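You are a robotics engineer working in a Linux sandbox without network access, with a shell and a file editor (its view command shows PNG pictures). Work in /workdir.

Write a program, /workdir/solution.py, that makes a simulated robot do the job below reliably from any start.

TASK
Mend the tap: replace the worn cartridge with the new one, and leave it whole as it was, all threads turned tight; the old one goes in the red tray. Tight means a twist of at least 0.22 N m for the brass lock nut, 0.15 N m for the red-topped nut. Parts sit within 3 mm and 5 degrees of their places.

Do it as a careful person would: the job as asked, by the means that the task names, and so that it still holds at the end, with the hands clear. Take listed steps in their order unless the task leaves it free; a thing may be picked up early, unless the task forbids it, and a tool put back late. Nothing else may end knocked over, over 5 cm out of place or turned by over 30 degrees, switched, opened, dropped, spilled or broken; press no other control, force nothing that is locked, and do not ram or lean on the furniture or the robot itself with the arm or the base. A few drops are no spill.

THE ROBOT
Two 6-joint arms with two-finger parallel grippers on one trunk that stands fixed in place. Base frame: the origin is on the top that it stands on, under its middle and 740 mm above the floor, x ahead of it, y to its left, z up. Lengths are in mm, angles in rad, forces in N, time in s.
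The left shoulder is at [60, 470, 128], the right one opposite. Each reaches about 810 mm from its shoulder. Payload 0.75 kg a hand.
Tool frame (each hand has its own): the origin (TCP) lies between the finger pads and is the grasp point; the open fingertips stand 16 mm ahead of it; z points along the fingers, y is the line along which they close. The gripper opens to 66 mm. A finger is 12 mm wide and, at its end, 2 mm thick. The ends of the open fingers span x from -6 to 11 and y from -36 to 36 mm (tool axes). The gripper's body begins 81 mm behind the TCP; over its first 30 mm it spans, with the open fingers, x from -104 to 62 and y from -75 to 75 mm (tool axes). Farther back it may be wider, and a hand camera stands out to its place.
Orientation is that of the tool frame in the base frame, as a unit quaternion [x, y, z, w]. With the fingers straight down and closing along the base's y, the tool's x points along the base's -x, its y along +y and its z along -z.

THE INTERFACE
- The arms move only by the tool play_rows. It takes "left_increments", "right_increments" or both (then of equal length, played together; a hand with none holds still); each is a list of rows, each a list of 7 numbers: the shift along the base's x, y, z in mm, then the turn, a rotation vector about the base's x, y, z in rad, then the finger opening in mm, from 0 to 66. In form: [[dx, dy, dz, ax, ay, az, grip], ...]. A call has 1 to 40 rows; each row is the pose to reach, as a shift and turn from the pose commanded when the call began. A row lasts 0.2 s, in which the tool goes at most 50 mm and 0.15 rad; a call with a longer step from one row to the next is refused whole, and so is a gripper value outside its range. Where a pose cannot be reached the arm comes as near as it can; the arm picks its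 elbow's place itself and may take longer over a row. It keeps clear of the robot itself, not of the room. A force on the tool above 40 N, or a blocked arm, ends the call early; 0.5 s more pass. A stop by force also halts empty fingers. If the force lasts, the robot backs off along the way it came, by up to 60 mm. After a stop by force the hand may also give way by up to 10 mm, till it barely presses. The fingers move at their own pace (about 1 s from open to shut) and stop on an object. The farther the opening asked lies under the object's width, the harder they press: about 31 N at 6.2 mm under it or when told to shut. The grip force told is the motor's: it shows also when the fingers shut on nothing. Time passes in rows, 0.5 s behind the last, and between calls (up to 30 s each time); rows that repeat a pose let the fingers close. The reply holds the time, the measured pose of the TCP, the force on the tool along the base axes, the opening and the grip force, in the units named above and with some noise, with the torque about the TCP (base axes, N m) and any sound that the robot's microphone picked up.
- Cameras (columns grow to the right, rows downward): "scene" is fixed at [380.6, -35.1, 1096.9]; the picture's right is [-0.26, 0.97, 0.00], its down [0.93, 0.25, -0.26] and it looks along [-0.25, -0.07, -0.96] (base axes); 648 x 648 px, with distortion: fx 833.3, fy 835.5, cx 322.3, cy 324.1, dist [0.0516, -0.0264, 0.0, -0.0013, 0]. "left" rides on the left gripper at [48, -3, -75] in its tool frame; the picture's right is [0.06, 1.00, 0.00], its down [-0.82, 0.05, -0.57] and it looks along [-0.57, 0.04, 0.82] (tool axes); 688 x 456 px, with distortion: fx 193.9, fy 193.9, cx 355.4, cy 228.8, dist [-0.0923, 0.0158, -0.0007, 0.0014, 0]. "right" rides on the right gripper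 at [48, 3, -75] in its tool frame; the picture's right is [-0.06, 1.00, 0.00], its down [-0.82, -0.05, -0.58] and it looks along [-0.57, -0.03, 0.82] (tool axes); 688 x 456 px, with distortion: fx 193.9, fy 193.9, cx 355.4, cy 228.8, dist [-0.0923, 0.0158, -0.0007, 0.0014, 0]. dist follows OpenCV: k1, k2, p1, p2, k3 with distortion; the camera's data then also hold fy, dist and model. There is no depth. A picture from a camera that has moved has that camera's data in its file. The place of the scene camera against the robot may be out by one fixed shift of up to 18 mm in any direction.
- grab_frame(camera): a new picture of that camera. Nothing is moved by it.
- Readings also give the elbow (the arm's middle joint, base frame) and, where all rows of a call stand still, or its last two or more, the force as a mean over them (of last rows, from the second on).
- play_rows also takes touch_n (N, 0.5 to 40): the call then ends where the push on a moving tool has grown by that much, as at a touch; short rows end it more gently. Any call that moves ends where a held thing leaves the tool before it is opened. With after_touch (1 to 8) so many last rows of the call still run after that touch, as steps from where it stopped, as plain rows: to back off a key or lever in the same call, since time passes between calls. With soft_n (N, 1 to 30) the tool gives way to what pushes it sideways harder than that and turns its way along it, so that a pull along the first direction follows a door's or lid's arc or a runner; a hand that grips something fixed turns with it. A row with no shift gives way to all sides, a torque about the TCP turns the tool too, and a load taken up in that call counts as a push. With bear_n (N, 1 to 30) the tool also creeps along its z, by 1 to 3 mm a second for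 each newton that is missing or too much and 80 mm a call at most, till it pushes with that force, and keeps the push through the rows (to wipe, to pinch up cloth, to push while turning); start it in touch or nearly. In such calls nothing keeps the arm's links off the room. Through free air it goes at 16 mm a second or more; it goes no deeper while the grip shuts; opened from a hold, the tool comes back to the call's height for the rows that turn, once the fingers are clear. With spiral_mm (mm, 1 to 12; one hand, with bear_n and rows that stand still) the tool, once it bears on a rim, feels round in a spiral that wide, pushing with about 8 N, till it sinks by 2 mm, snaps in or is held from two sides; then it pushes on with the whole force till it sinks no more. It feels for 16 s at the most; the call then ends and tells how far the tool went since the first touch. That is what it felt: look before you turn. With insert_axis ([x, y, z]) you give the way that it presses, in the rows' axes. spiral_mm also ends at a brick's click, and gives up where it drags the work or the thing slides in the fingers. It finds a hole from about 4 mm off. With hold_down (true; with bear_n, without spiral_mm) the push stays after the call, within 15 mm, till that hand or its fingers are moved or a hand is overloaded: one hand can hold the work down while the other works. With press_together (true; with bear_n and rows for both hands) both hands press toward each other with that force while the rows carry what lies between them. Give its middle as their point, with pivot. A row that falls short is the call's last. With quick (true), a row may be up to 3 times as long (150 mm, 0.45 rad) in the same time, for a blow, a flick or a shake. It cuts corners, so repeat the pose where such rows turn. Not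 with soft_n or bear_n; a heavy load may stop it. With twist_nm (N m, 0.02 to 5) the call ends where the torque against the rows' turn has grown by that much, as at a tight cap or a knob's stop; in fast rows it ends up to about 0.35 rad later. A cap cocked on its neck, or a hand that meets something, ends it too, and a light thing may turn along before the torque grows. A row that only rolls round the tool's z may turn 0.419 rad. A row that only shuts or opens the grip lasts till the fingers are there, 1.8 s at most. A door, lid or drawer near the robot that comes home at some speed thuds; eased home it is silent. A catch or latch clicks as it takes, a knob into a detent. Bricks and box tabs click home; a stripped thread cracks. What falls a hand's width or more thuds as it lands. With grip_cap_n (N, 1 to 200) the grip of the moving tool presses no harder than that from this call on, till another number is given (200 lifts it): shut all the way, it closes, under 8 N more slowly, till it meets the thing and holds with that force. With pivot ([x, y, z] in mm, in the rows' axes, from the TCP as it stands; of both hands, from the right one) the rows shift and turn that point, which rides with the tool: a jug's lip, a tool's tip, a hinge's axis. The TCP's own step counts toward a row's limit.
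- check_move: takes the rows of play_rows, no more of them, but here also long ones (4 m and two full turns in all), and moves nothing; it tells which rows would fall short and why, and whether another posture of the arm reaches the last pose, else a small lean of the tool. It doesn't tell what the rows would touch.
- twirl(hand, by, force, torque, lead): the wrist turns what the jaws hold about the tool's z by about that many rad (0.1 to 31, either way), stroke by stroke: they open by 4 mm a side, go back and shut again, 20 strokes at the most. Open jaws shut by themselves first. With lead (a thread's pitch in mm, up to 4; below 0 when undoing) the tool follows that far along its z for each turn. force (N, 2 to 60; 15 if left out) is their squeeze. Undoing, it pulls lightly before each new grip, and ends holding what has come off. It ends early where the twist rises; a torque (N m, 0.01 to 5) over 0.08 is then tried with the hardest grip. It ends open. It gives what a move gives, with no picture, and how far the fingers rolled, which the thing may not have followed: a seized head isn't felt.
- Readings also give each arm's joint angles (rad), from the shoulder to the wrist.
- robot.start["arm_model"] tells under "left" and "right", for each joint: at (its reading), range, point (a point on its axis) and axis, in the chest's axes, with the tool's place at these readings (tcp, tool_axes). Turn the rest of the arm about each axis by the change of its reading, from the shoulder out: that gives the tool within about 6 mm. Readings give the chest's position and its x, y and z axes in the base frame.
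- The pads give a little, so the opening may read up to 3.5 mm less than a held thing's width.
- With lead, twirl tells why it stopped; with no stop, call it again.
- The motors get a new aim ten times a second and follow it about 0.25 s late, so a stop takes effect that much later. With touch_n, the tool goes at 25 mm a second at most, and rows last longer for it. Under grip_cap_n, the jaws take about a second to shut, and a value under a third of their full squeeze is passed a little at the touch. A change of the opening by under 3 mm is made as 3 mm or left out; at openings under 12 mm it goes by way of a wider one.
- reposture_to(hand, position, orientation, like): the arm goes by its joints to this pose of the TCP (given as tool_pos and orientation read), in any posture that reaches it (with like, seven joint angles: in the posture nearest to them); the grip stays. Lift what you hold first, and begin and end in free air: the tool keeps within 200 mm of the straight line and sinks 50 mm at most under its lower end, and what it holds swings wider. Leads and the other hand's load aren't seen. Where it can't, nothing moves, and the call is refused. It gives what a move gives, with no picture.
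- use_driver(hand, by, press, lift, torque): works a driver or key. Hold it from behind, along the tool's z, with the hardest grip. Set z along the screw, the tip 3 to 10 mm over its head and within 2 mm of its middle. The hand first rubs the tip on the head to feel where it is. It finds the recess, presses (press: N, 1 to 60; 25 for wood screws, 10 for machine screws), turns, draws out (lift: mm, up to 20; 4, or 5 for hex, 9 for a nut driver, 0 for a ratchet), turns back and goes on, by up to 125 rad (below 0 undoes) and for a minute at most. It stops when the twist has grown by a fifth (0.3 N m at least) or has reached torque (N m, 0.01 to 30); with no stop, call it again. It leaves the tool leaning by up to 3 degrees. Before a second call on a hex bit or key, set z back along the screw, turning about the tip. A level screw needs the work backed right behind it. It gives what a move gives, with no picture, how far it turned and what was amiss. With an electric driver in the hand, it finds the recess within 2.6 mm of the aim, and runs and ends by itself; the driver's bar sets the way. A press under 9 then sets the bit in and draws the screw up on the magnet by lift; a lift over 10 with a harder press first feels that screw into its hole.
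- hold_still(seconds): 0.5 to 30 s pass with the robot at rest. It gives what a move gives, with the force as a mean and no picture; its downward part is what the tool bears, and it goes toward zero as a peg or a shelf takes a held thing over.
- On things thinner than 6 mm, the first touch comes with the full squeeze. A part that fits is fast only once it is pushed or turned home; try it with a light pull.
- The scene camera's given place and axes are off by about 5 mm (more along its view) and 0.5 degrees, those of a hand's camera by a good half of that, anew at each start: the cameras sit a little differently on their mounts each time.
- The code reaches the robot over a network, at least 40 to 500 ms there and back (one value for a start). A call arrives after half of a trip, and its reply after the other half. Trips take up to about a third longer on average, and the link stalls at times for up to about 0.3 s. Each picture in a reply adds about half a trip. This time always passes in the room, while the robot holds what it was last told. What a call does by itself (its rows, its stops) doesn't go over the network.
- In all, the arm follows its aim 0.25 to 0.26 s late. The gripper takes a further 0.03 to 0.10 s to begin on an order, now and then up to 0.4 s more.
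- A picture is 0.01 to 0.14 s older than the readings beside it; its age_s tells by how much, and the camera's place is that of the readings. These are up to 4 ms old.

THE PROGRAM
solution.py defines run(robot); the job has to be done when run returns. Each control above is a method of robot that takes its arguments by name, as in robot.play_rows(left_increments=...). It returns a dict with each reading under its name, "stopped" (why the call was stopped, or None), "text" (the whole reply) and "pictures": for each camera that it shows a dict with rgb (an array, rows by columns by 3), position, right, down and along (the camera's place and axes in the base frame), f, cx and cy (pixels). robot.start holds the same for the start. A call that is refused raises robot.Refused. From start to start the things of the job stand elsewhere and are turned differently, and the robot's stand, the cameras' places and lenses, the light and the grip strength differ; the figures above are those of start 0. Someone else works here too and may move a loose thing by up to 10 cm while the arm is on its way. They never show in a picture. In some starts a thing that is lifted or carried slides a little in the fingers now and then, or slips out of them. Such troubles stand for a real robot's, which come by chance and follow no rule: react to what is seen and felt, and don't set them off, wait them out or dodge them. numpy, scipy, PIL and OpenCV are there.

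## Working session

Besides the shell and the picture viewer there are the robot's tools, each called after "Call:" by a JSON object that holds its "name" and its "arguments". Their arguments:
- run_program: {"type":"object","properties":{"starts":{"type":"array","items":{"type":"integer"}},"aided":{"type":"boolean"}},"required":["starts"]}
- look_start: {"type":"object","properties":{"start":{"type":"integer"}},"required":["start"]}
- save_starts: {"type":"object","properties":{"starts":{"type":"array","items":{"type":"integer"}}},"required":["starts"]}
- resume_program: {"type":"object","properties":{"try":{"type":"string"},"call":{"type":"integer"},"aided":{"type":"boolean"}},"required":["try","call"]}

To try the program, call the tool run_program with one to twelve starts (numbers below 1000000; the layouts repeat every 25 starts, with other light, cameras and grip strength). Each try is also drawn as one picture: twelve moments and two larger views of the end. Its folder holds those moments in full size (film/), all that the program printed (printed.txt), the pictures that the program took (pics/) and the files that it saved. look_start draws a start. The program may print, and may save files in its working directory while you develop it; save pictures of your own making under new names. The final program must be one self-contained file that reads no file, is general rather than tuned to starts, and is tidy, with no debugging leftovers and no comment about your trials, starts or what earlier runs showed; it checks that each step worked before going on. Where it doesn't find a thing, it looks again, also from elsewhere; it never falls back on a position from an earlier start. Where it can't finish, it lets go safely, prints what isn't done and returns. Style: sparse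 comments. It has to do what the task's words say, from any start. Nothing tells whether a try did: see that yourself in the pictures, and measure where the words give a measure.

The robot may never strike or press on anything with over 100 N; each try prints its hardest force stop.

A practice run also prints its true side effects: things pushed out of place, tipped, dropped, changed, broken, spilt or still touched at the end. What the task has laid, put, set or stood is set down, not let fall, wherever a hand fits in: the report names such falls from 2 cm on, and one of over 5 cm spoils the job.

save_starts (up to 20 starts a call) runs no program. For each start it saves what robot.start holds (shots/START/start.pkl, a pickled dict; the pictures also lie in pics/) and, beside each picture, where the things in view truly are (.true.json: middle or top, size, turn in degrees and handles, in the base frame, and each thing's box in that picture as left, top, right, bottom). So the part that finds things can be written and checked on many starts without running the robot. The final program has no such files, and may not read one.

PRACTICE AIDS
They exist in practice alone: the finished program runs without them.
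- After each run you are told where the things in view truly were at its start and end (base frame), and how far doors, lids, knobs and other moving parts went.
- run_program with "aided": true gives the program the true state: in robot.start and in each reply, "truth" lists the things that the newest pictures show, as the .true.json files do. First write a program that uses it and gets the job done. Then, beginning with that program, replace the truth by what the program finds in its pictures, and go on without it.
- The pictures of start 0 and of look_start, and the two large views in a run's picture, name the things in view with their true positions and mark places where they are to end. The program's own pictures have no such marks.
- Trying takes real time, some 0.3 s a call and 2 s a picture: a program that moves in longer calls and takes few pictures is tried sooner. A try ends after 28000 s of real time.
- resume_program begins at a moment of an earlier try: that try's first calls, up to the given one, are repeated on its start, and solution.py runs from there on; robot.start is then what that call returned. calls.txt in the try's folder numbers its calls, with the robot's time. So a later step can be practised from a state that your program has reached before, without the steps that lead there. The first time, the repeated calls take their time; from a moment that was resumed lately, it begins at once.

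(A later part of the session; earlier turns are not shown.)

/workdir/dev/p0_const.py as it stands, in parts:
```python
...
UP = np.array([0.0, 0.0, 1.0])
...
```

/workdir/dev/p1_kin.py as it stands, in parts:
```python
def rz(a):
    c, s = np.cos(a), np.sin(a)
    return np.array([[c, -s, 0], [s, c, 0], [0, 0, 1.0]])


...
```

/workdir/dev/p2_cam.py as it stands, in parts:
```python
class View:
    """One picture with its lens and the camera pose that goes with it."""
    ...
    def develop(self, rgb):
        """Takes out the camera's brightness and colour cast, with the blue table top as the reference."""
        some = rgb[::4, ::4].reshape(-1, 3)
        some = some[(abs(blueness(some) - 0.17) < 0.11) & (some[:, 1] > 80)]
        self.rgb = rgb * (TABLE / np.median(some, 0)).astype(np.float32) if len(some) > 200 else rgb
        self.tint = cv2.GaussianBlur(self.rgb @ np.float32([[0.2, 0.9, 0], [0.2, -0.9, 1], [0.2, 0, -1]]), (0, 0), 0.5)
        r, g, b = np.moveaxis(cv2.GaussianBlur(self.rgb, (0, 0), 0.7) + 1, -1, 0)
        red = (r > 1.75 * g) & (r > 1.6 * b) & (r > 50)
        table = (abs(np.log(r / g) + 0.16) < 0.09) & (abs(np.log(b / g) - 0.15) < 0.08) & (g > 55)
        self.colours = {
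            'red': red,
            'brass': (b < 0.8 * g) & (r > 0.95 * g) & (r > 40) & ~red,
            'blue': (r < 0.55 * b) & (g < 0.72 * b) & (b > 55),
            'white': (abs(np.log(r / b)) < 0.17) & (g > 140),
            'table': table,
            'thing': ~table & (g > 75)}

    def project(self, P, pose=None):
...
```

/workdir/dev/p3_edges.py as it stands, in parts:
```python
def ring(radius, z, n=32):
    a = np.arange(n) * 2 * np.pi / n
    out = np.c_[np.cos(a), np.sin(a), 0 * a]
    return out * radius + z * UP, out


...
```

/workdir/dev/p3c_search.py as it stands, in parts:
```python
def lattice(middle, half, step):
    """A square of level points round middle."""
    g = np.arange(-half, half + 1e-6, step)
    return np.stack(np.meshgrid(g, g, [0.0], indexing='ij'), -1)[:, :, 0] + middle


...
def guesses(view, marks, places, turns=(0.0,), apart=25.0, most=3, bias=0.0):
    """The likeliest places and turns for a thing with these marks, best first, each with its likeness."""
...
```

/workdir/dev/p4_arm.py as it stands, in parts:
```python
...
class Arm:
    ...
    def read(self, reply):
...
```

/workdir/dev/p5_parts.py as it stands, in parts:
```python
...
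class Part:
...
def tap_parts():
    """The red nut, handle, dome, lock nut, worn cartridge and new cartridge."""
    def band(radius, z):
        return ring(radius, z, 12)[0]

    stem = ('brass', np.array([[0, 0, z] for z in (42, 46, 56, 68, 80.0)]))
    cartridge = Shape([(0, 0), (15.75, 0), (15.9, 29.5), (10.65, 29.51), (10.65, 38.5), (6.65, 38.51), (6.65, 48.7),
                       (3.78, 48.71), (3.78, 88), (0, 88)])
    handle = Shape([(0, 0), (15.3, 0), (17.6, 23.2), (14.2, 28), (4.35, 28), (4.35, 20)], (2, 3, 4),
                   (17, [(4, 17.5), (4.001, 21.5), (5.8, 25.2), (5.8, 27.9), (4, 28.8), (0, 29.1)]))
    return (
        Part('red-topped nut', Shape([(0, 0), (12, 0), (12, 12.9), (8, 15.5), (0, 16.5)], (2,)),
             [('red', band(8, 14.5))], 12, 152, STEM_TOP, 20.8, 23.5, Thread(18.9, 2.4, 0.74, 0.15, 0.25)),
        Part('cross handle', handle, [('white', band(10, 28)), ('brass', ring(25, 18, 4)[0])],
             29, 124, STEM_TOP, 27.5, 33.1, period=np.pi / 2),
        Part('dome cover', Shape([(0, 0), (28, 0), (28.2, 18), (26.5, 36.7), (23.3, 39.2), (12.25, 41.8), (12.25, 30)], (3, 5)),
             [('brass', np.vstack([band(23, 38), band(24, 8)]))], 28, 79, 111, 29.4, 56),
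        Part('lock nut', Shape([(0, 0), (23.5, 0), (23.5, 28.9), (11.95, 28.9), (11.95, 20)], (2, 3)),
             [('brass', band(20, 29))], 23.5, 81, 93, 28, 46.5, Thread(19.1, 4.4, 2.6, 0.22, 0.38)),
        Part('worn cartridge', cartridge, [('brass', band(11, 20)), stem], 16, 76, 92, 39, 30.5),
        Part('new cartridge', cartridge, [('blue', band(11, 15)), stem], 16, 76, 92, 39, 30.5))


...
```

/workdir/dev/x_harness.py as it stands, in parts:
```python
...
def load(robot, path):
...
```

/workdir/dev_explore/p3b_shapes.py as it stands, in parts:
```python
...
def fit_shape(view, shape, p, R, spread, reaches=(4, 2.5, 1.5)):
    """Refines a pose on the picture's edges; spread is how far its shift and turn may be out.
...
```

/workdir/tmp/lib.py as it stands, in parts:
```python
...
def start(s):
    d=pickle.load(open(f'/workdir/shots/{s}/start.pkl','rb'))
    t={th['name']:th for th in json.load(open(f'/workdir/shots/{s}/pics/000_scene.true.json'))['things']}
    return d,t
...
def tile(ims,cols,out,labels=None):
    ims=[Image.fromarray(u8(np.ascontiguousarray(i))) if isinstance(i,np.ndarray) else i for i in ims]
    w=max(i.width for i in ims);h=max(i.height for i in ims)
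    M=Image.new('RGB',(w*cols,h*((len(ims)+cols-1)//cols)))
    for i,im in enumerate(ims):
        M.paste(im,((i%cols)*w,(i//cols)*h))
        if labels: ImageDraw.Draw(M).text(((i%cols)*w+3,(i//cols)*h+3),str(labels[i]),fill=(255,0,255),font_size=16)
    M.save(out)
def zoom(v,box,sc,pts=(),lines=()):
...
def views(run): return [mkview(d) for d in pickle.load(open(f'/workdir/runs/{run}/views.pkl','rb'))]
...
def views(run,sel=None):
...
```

View /workdir/tmp/a.png

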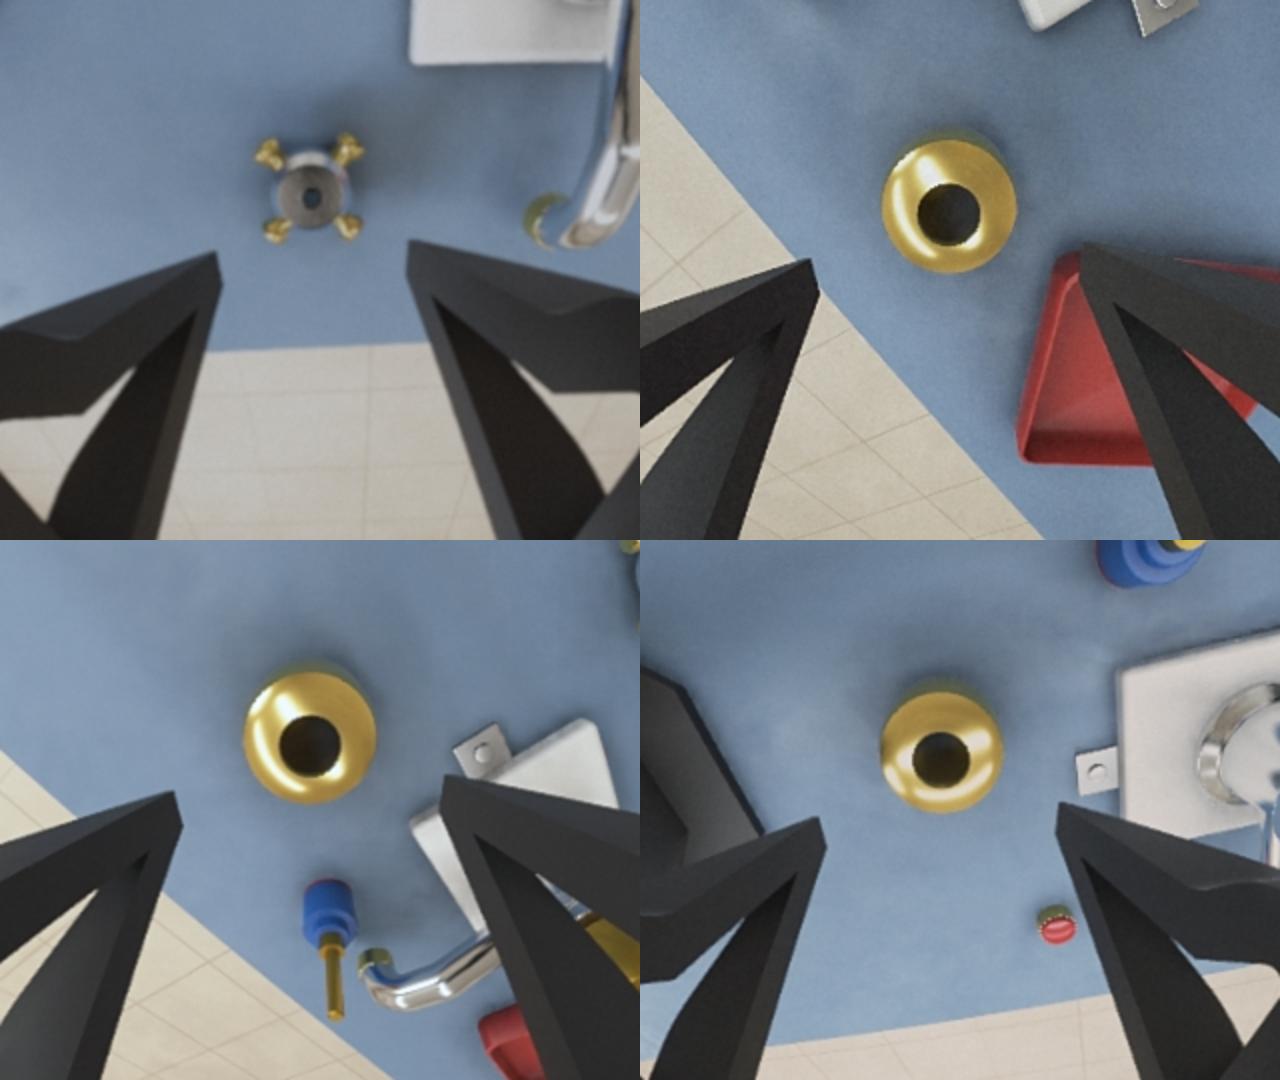

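```bash
cd /workdir; cat > tmp/mkset.py <<'E'
exec(open('/workdir/tmp/lib.py').read())
NAMES={'red-topped':0,'cross':1,'dome':2,'lock':3,'worn':4,'new':5}
TN={1:'cross',2:'gold',3:'brass',4:'worn',5:'new'}
H={1:14,2:20.5,3:14.5,4:44,5:44}
S=[]
for run in sorted(glob.glob('/workdir/runs/029_*')):
    run=run.split('/')[-1]; s=int(run.split('start')[1]); _,t=start(s%25)
    tap=np.array([*t['cross handle']['centre'][:2],0.])
    D=pickle.load(open(f'/workdir/runs/{run}/views.pkl','rb'))
    F=[f for f in sorted(glob.glob(f'/workdir/runs/{run}/pics/*.png'),key=lambda f:int(os.path.basename(f).split('_')[0])) if 'scene' not in f and not os.path.basename(f).startswith('000')]
    assert len(F)==len(D),(run,len(F),len(D))
    red=pickle.load(open(f'/workdir/runs/{run}/s1.pkl','rb'))['parts'][0]['at']
    for d,f in zip(D,F):
        w=d['label'].split()
        if w[0]=='survey': continue
        k=NAMES[w[1]]
        tr={kk:(np.array(x['centre'])-tap-H[kk]*UP,x['yaw']) for kk,n in TN.items() for x in d['truth'] or [] if x['name'].startswith(n) and 'centre' in x}
        tr[0]=(red,0)
        S.append(dict(d,file=f,k=k,tr=tr,run=run,step=w[0],where=w[-1],truth=None))
pickle.dump(S,open('/workdir/tmp/set.pkl','wb'))
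import collections; print(collections.Counter((s['step'],s['where']) for s in S))
E
python3 tmp/mkset.py; grep -h "fit fit<carry_out" runs/029*/log.txt | cut -c1-140 | sort -k7,7 | head -50
```

```text
Counter({('strip', 'look_from<set_aside<strip'): 50, ('strip', 'take_off<fetch<strip'): 47, ('strip', 'set_aside<strip<carry_out'): 46, ('fit', 'put_on<fit<carry_out'): 35, ('fit', 'pick<fetch<fit'): 34, ('fit', 'fit<carry_out<drive'): 30, ('scrap', 'take_off<fetch<scrap'): 11, ('scrap', 'look_from<scrap<carry_out'): 8, ('scrap', 'scrap<carry_out<drive'): 8, ('strip', 'recover<carry_out<drive'): 3, ('fit', 'look_from<search<fetch'): 2, ('scrap', 'look_from<set_aside<fetch'): 2, ('scrap', 'set_aside<fetch<scrap'): 2, ('scrap', 'pick<fetch<scrap'): 2})
     fit fit<carry_out<drive from [  0.4   0.  124. ] to [  0.2   0.8 123.8] [-0.   0.  -0.7] 0.66
     fit fit<carry_out<drive from [  0.2  -0.1 124. ] to [ -0.5  -0.2 123.7] [ 0.  -0.  -0.4] 0.72
     fit fit<carry_out<drive from [  0.3  -0.2 124. ] to [ -0.2  -0.3 123.9] [-0.   0.   0.7] 0.73
     fit fit<carry_out<drive from [  0.4  -0.2 124. ] to [  0.7  -1.  123.4] [0.  0.  0.6] 0.73
     fit fit<carry_out<drive from [  0.8  -0.4 124. ] to [  0.1   0.  123.7] [-0.  -0.   0.4] 0.69
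     fit fit<carry_out<drive from [ -0.  -0. 124.] to [  0.1   0.7 123.2] [-0.  -0.   0.2] 0.77
     fit fit<carry_out<drive from [  0.   -0.3 152. ] to [  0.3  -0.2 151.9] [-0. -0.  0.] 0.76
     fit fit<carry_out<drive from [  0.1  -0.2 152. ] to [ -0.   -0.1 152.8] [-0.  0.  0.] 0.83
     fit fit<carry_out<drive from [  0.3   0.2 152. ] to [  0.1   0.3 152.4] [ 0. -0.  0.] 0.73
     fit fit<carry_out<drive from [ -0.2   0.3 152. ] to [  0.1   0.3 151.9] [ 0.  0. -0.] 0.76
     fit fit<carry_out<drive from [ 0.  0. 76.] to [ 0.1 -0.1 75.3] [ 0. -0. -0.] 0.63
     fit fit<carry_out<drive from [ 0.  0. 76.] to [ 0.1 -0.5 75.6] [ 0. -0. -0.] 0.64
     fit fit<carry_out<drive from [ 0.  0. 76.] to [ 0.2 -0.3 76.5] [ 0. -0. -0.] 0.65
     fit fit<carry_out<drive from [ 0.  0. 76.] to [-0.   0.2 75.6] [ 0. -0. -0.] 0.63
     fit fit<carry_out<drive from [ 0.  0. 76.] to [-0.3  0.4 75.3] [ 0. -0.  0.] 0.61
     fit fit<carry_out<drive from [ 0.  0. 76.] to [-0.4 -0.1 76.3] [ 0. -0.  0.] 0.62
     fit fit<carry_out<drive from [ 0.  0. 76.] to [-0.6  0.2 76.1] [-0. -0. -0.] 0.71
     fit fit<carry_out<drive from [ 0.  0. 76.] to [-0.8  0.2 75.8] [ 0. -0. -0.] 0.69
     fit fit<carry_out<drive from [ 0.5  0.2 79. ] to [-0.2 -0.1 78.8] [0. 0. 0.] 0.68
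     fit fit<carry_out<drive from [ 0.1 -0.4 81. ] to [ 0.3 -0.1 80.4] [-0.  0. -0.] 0.90
     fit fit<carry_out<drive from [ 0.3  0.2 81. ] to [ 0.1 -0.1 80. ] [0. 0. 0.] 0.75
     fit fit<carry_out<drive from [ 0.3 -0.4 81. ] to [ 0.  -0.2 81.3] [0. 0. 0.] 0.82
     fit fit<carry_out<drive from [ 0.4  0.3 81. ] to [ 0.2  0.2 80.6] [ 0.  0. -0.] 0.78
     fit fit<carry_out<drive from [-0.  -0.3 79. ] to [-0.2  0.  79.6] [0. 0. 0.] 0.70
     fit fit<carry_out<drive from [-0.1  0.  81. ] to [ 0.2  0.1 80.2] [ 0.  0. -0.] 0.83
     fit fit<carry_out<drive from [-0.2 -0.1 81. ] to [-0.   0.  81.3] [-0.  0.  0.] 0.84
     fit fit<carry_out<drive from [-0.3  0.1 79. ] to [-0.3  0.2 79.7] [-0.  0.  0.] 0.71
     fit fit<carry_out<drive from [-0.5 -0.4 79. ] to [-0.4 -0.2 79.7] [0. 0. 0.] 0.72
     fit fit<carry_out<drive from [-0.6  0.5 79. ] to [-0.8  0.2 79.6] [ 0.  0. -0.] 0.76
     fit fit<carry_out<drive from [-0.6 -0.1 79. ] to [-0.5 -0.1 80.3] [-0.  0.  0.] 0.75
```

```bash
cd /workdir; cat > tmp/b6.py <<'E'
exec(open('/workdir/tmp/lib.py').read())
S=pickle.load(open('/workdir/tmp/set.pkl','rb'))
def mk(d):
    v=View.__new__(View); v.__dict__.update(d); v.develop(np.array(Image.open(d['file']).convert('RGB')).astype(np.float32)); return v
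ims=[];lab=[]
for k in range(6):
    sel=[d for d in S if d['k']==k and d['where'].startswith(('set_aside<','pick<','scrap<carry')) and k in d['tr']]
    for d in sel[::max(1,len(sel)//8)][:8]:
        v=mk(d); c=v.project(d['tr'][k][0]+15*UP)
        ims.append(zoom(v,(c[0]-50,c[1]-50,c[0]+50,c[1]+50),1.6)); lab.append(d['run'][9:])
tile(ims,8,'tmp/a.png',lab)
E
python3 tmp/b6.py
```

```text
(no output)
```

View /workdir/tmp/a.png

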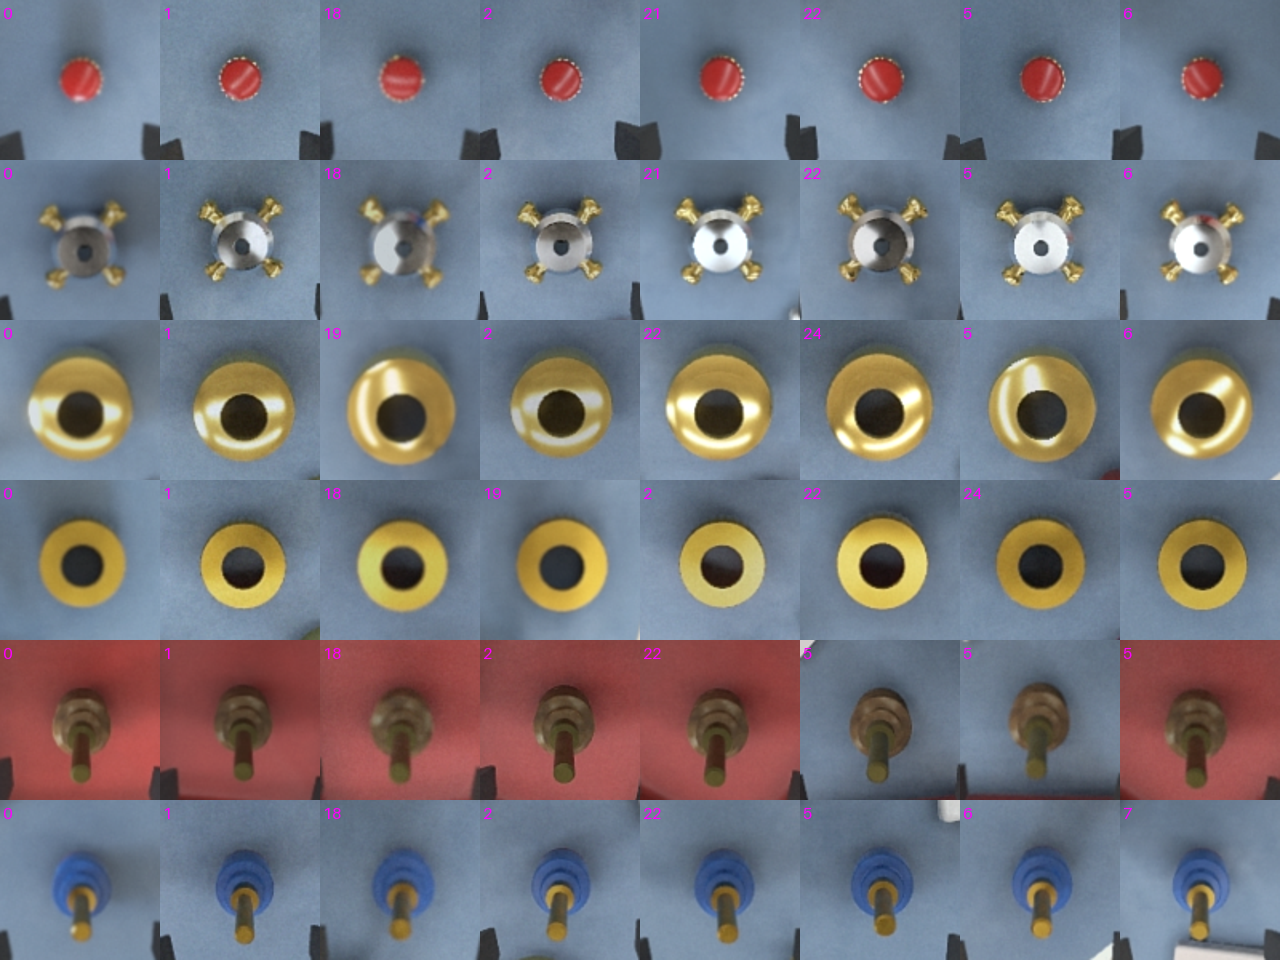

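```bash
cd /workdir; python3 - <<'E'
def sub(path, old, new):
    s=open(path).read(); assert s.count(old)==1,(path,old,s.count(old)); open(path,'w').write(s.replace(old,new))
sub('dev/p2_cam.py',"""            'thing': ~table & (g > 75)}""","""            'thing': ~table & (g > 75),
            'other': ~table}""")
sub('dev/p5_parts.py',"[('white', band(10, 28)), ('brass', ring(25, 18, 4)[0])]","[('other', band(10, 28)), ('brass', ring(25, 18, 4)[0])]")
sub('dev/p5_parts.py',"[('brass', np.vstack([band(23, 38), band(24, 8)]))]","[('brass', np.vstack([band(23, 38), band(24, 8)])), ('other', band(25, 36))]")
E
cat > tmp/b7.py <<'E'
exec(open('/workdir/tmp/lib.py').read())
S=pickle.load(open('/workdir/tmp/set.pkl','rb'))
def mk(d):
    v=View.__new__(View); v.__dict__.update(d); v.develop(np.array(Image.open(d['file']).convert('RGB')).astype(np.float32)); return v
parts=tap_parts()
import collections
res=collections.defaultdict(list)
for d in S:
    k=d['k']
    if not(d['where'].startswith(('set_aside<','pick<','scrap<carry')) and k in d['tr']): continue
    v=mk(d); part=parts[k]; tr=d['tr'][k][0]; ground='red' if d['where'].startswith('scrap<') else 'table'
    marks = part.marks + [(ground, ring(part.radius + 9, 0, 12)[0])]
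    for step in (1.5,4):
      G=guesses(v, marks, lattice(tr+[1,2,0], 40, step), part.turns)
      for reaches in ((5,3,1.5),(8,5,3,1.5)):
        best=(0,99,0,0)
        for p,turn,like in G:
            q,R,share=fit_shape(v, part.shape, p, rz(turn), [4, 4, 0.3, 1e-3, 1e-3, 0.15 if part.period else 1e-3], reaches)
            best=max(best,(share*like,np.linalg.norm((q-tr)[:2]),np.linalg.norm((p-tr)[:2]),like))
        res[k,step,reaches].append(best)
for key in sorted(res):
    r=np.array(res[key]); print(key,len(r),'score min %.2f med %.2f'%(r[:,0].min(),np.median(r[:,0])),'like min %.2f'%r[:,3].min(),'err med %.1f max %.1f'%(np.median(r[:,1]),r[:,1].max()),'guess max %.1f'%r[:,2].max())
E
time python3 tmp/b7.py
```

```text
(0, 1.5, (5, 3, 1.5)) 18 score min 0.71 med 0.76 like min 1.01 err med 0.0 max 0.5 guess max 0.9
(0, 1.5, (8, 5, 3, 1.5)) 18 score min 0.71 med 0.76 like min 1.01 err med 0.0 max 0.5 guess max 0.9
(0, 4, (5, 3, 1.5)) 18 score min 0.71 med 0.76 like min 0.97 err med 0.0 max 0.5 guess max 2.2
(0, 4, (8, 5, 3, 1.5)) 18 score min 0.71 med 0.76 like min 0.97 err med 0.0 max 0.5 guess max 2.2
(1, 1.5, (5, 3, 1.5)) 18 score min 0.72 med 0.78 like min 1.01 err med 0.9 max 3.6 guess max 3.7
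(1, 1.5, (8, 5, 3, 1.5)) 18 score min 0.72 med 0.78 like min 1.01 err med 0.9 max 3.6 guess max 3.7
(1, 4, (5, 3, 1.5)) 18 score min 0.72 med 0.77 like min 0.98 err med 0.9 max 3.6 guess max 4.4
(1, 4, (8, 5, 3, 1.5)) 18 score min 0.72 med 0.76 like min 0.98 err med 0.9 max 3.6 guess max 4.4
(2, 1.5, (5, 3, 1.5)) 17 score min 0.65 med 0.71 like min 0.83 err med 0.8 max 2.0 guess max 2.6
(2, 1.5, (8, 5, 3, 1.5)) 17 score min 0.65 med 0.71 like min 0.83 err med 0.8 max 2.0 guess max 2.6
(2, 4, (5, 3, 1.5)) 17 score min 0.65 med 0.68 like min 0.80 err med 0.8 max 2.0 guess max 3.2
(2, 4, (8, 5, 3, 1.5)) 17 score min 0.65 med 0.68 like min 0.80 err med 0.8 max 2.0 guess max 3.2
(3, 1.5, (5, 3, 1.5)) 19 score min 0.51 med 0.74 like min 0.84 err med 0.5 max 1.5 guess max 2.8
(3, 1.5, (8, 5, 3, 1.5)) 19 score min 0.51 med 0.74 like min 0.84 err med 0.5 max 1.5 guess max 2.8
(3, 4, (5, 3, 1.5)) 19 score min 0.48 med 0.69 like min 0.83 err med 0.5 max 1.5 guess max 2.1
(3, 4, (8, 5, 3, 1.5)) 19 score min 0.48 med 0.69 like min 0.83 err med 0.5 max 1.5 guess max 2.1
(4, 1.5, (5, 3, 1.5)) 12 score min 0.77 med 0.82 like min 0.98 err med 1.2 max 3.3 guess max 6.4
(4, 1.5, (8, 5, 3, 1.5)) 12 score min 0.77 med 0.82 like min 0.98 err med 1.3 max 3.3 guess max 6.4
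(4, 4, (5, 3, 1.5)) 12 score min 0.77 med 0.82 like min 0.95 err med 1.3 max 3.3 guess max 6.5
(4, 4, (8, 5, 3, 1.5)) 12 score min 0.77 med 0.82 like min 0.95 err med 1.3 max 3.3 guess max 6.5
(5, 1.5, (5, 3, 1.5)) 8 score min 0.50 med 0.69 like min 0.71 err med 0.9 max 1.8 guess max 6.2
(5, 1.5, (8, 5, 3, 1.5)) 8 score min 0.50 med 0.69 like min 0.71 err med 0.9 max 1.8 guess max 6.2
(5, 4, (5, 3, 1.5)) 8 score min 0.48 med 0.66 like min 0.68 err med 0.9 max 1.8 guess max 5.4
(5, 4, (8, 5, 3, 1.5)) 8 score min 0.48 med 0.66 like min 0.68 err med 0.9 max 1.8 guess max 5.4
real	0m8.734s
user	0m8.641s
sys	0m0.176s
```

```bash
cd /workdir; grep -v "^     fit" runs/029_start18/log.txt | awk '/==== 1/,/==== 2/' | cut -c1-160 | tail -13;  echo; for s in 0 1 2 5 6 7 13 18 19 21 22 24; do grep -B1 "slack<set_down" runs/029_start$s/log.txt | grep lower | sed -E 's/.*p=\[ *\S+ +\S+ +(\S+ *)\].*F=\[ *\S+ +\S+ +(\S+ *)\].*/\1:\2/' | tr '\n' ' '; echo; done
```

```text
#239 t=381 l move<travel<look_from        p=[ 122.8 -161.1  175.2] tilt=[ 0.1 -0.2] yaw=-1.09 open=33.3 gf=33 F=[-3.1 19.1 -6.3] Mz=0.10 dev=[ -6  11 -13   1   
#240 LOOK strip cross handle look_from<set_aside<strip [('new cartr', [142.0, 37.0, 44.0], 137.0, 0), ('cross han', [138.0, -60.0, 161.0], -17.0, 0), ('gold dom
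#241 t=383 l move<travel<set_down         p=[ 109.1 -151.9  170. ] tilt=[-0.1  0.4] yaw=-1.09 open=33.3 gf=33 F=[  2.9 -20.7   3.4] Mz=-0.05 dev=[  5 -21   5   
#242 t=386 l move<travel<set_down         p=[ 111.5 -150.3   39.6] tilt=[0. 0.] yaw=-1.08 open=33.3 gf=33 F=[-0.9 -2.   2.7] Mz=0.06 dev=[-6  8  6  0 -2 -1]  
#243 t=387 l lower<set_down<set_aside     p=[ 110.4 -150.3   35.7] tilt=[ 0.1 -0. ] yaw=-1.09 open=33.3 gf=33 F=[ 0.5 -2.8  2.8] Mz=0.10 dev=[ 5  9  3  3  1 -8]
#244 t=388 l lower<set_down<set_aside     p=[ 110.5 -151.3   35.4] tilt=[ 0.1 -0.3] yaw=-1.09 open=33.3 gf=33 F=[-0.6  1.2  6.2] Mz=0.04 dev=[-6 14  4  2 -4 -5]
#245 t=390 l lower<set_down<set_aside     p=[ 110.6 -152.    35.3] tilt=[ 0.1 -0.5] yaw=-1.08 open=33.3 gf=33 F=[ 0.9 -4.9 11.8] Mz=-0.09 dev=[ -5  18  13   1 -
#246 t=391 l slack<set_down<set_aside     p=[ 110.6 -152.2   35.3] tilt=[ 0.1 -0.5] yaw=-1.08 open=33.3 gf=33 F=[ 1.1 -7.8  0.8] Mz=-0.03 dev=[ 0 -3  0  0 -1 -2
#247 t=392 l slack<release<set_down       p=[ 110.6 -152.3   35.3] tilt=[ 0.  -0.6] yaw=-1.08 open=33.3 gf=33 F=[-0.2 -7.9  0.2] Mz=-0.03 dev=[ 0 -2 -3 -1  2  1
#248 t=393 l fingers<release<set_down     p=[ 110.7 -152.5   35.3] tilt=[ 0.2 -0.7] yaw=-1.08 open=49.3 gf=0 F=[ 0.8 -7.2  0.2] Mz=-0.03 dev=[-1  0 -5  2  6 -1]
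#249 t=396 l move<set_down<set_aside      p=[ 109.8 -152.2  120.6] tilt=[-0.2  0.2] yaw=-1.09 open=49.3 gf=0 F=[-1.   0.4 -4.6] Mz=0.03 dev=[ -7 -14  -9  -1   1
#250 LOOK strip cross handle set_aside<strip<carry_out [('new cartr', [142.0, 37.0, 44.0], 137.0, 0), ('cross han', [124.0, -51.0, 14.0], -17.0, 0), ('gold dome
==== 2 strip dome cover

16.5:13.6 27.6:16.9 27.1:24.7 24.2:9.5 39.7:15.  
18.5:13.5 26.8:14.1 29.2:15.  19.6:17.8 43.2:19.8 
18.7:14.7 26.8:18.9 26.6:13.9 22.4:19.6 42.6:24.4 
18.3:18.6 29. :25.  28.9:9.  24.5:23.2 38.7:9.2 46.8:10.7 
18.7:13.2 26.7:14.7 29.7:8.4 23.3:21.3 43.4:26.5 
17.1:16.9 26.1:13.8 29.5:24.4 24.8:19.4 38.3:11.4 42.2:8.4 
19.2:13.9 29.3:17.4 
17.9:20.2 35.3:11.8 23.9:22.5 23.8:21.2 42.2:27.5 
17.3:19.2 27. :26.5 29. :10.9 25.4:16.  
19.3:17.2 27.2:26.4 27.4:22.8 24.3:11. 
17.3:12.7 27.1:9.8 26.4:20.3 22.6:13.9 42.3:19.4 
20. :18.9 27. :9.7 28.6:21.  23.8:16.8 
```

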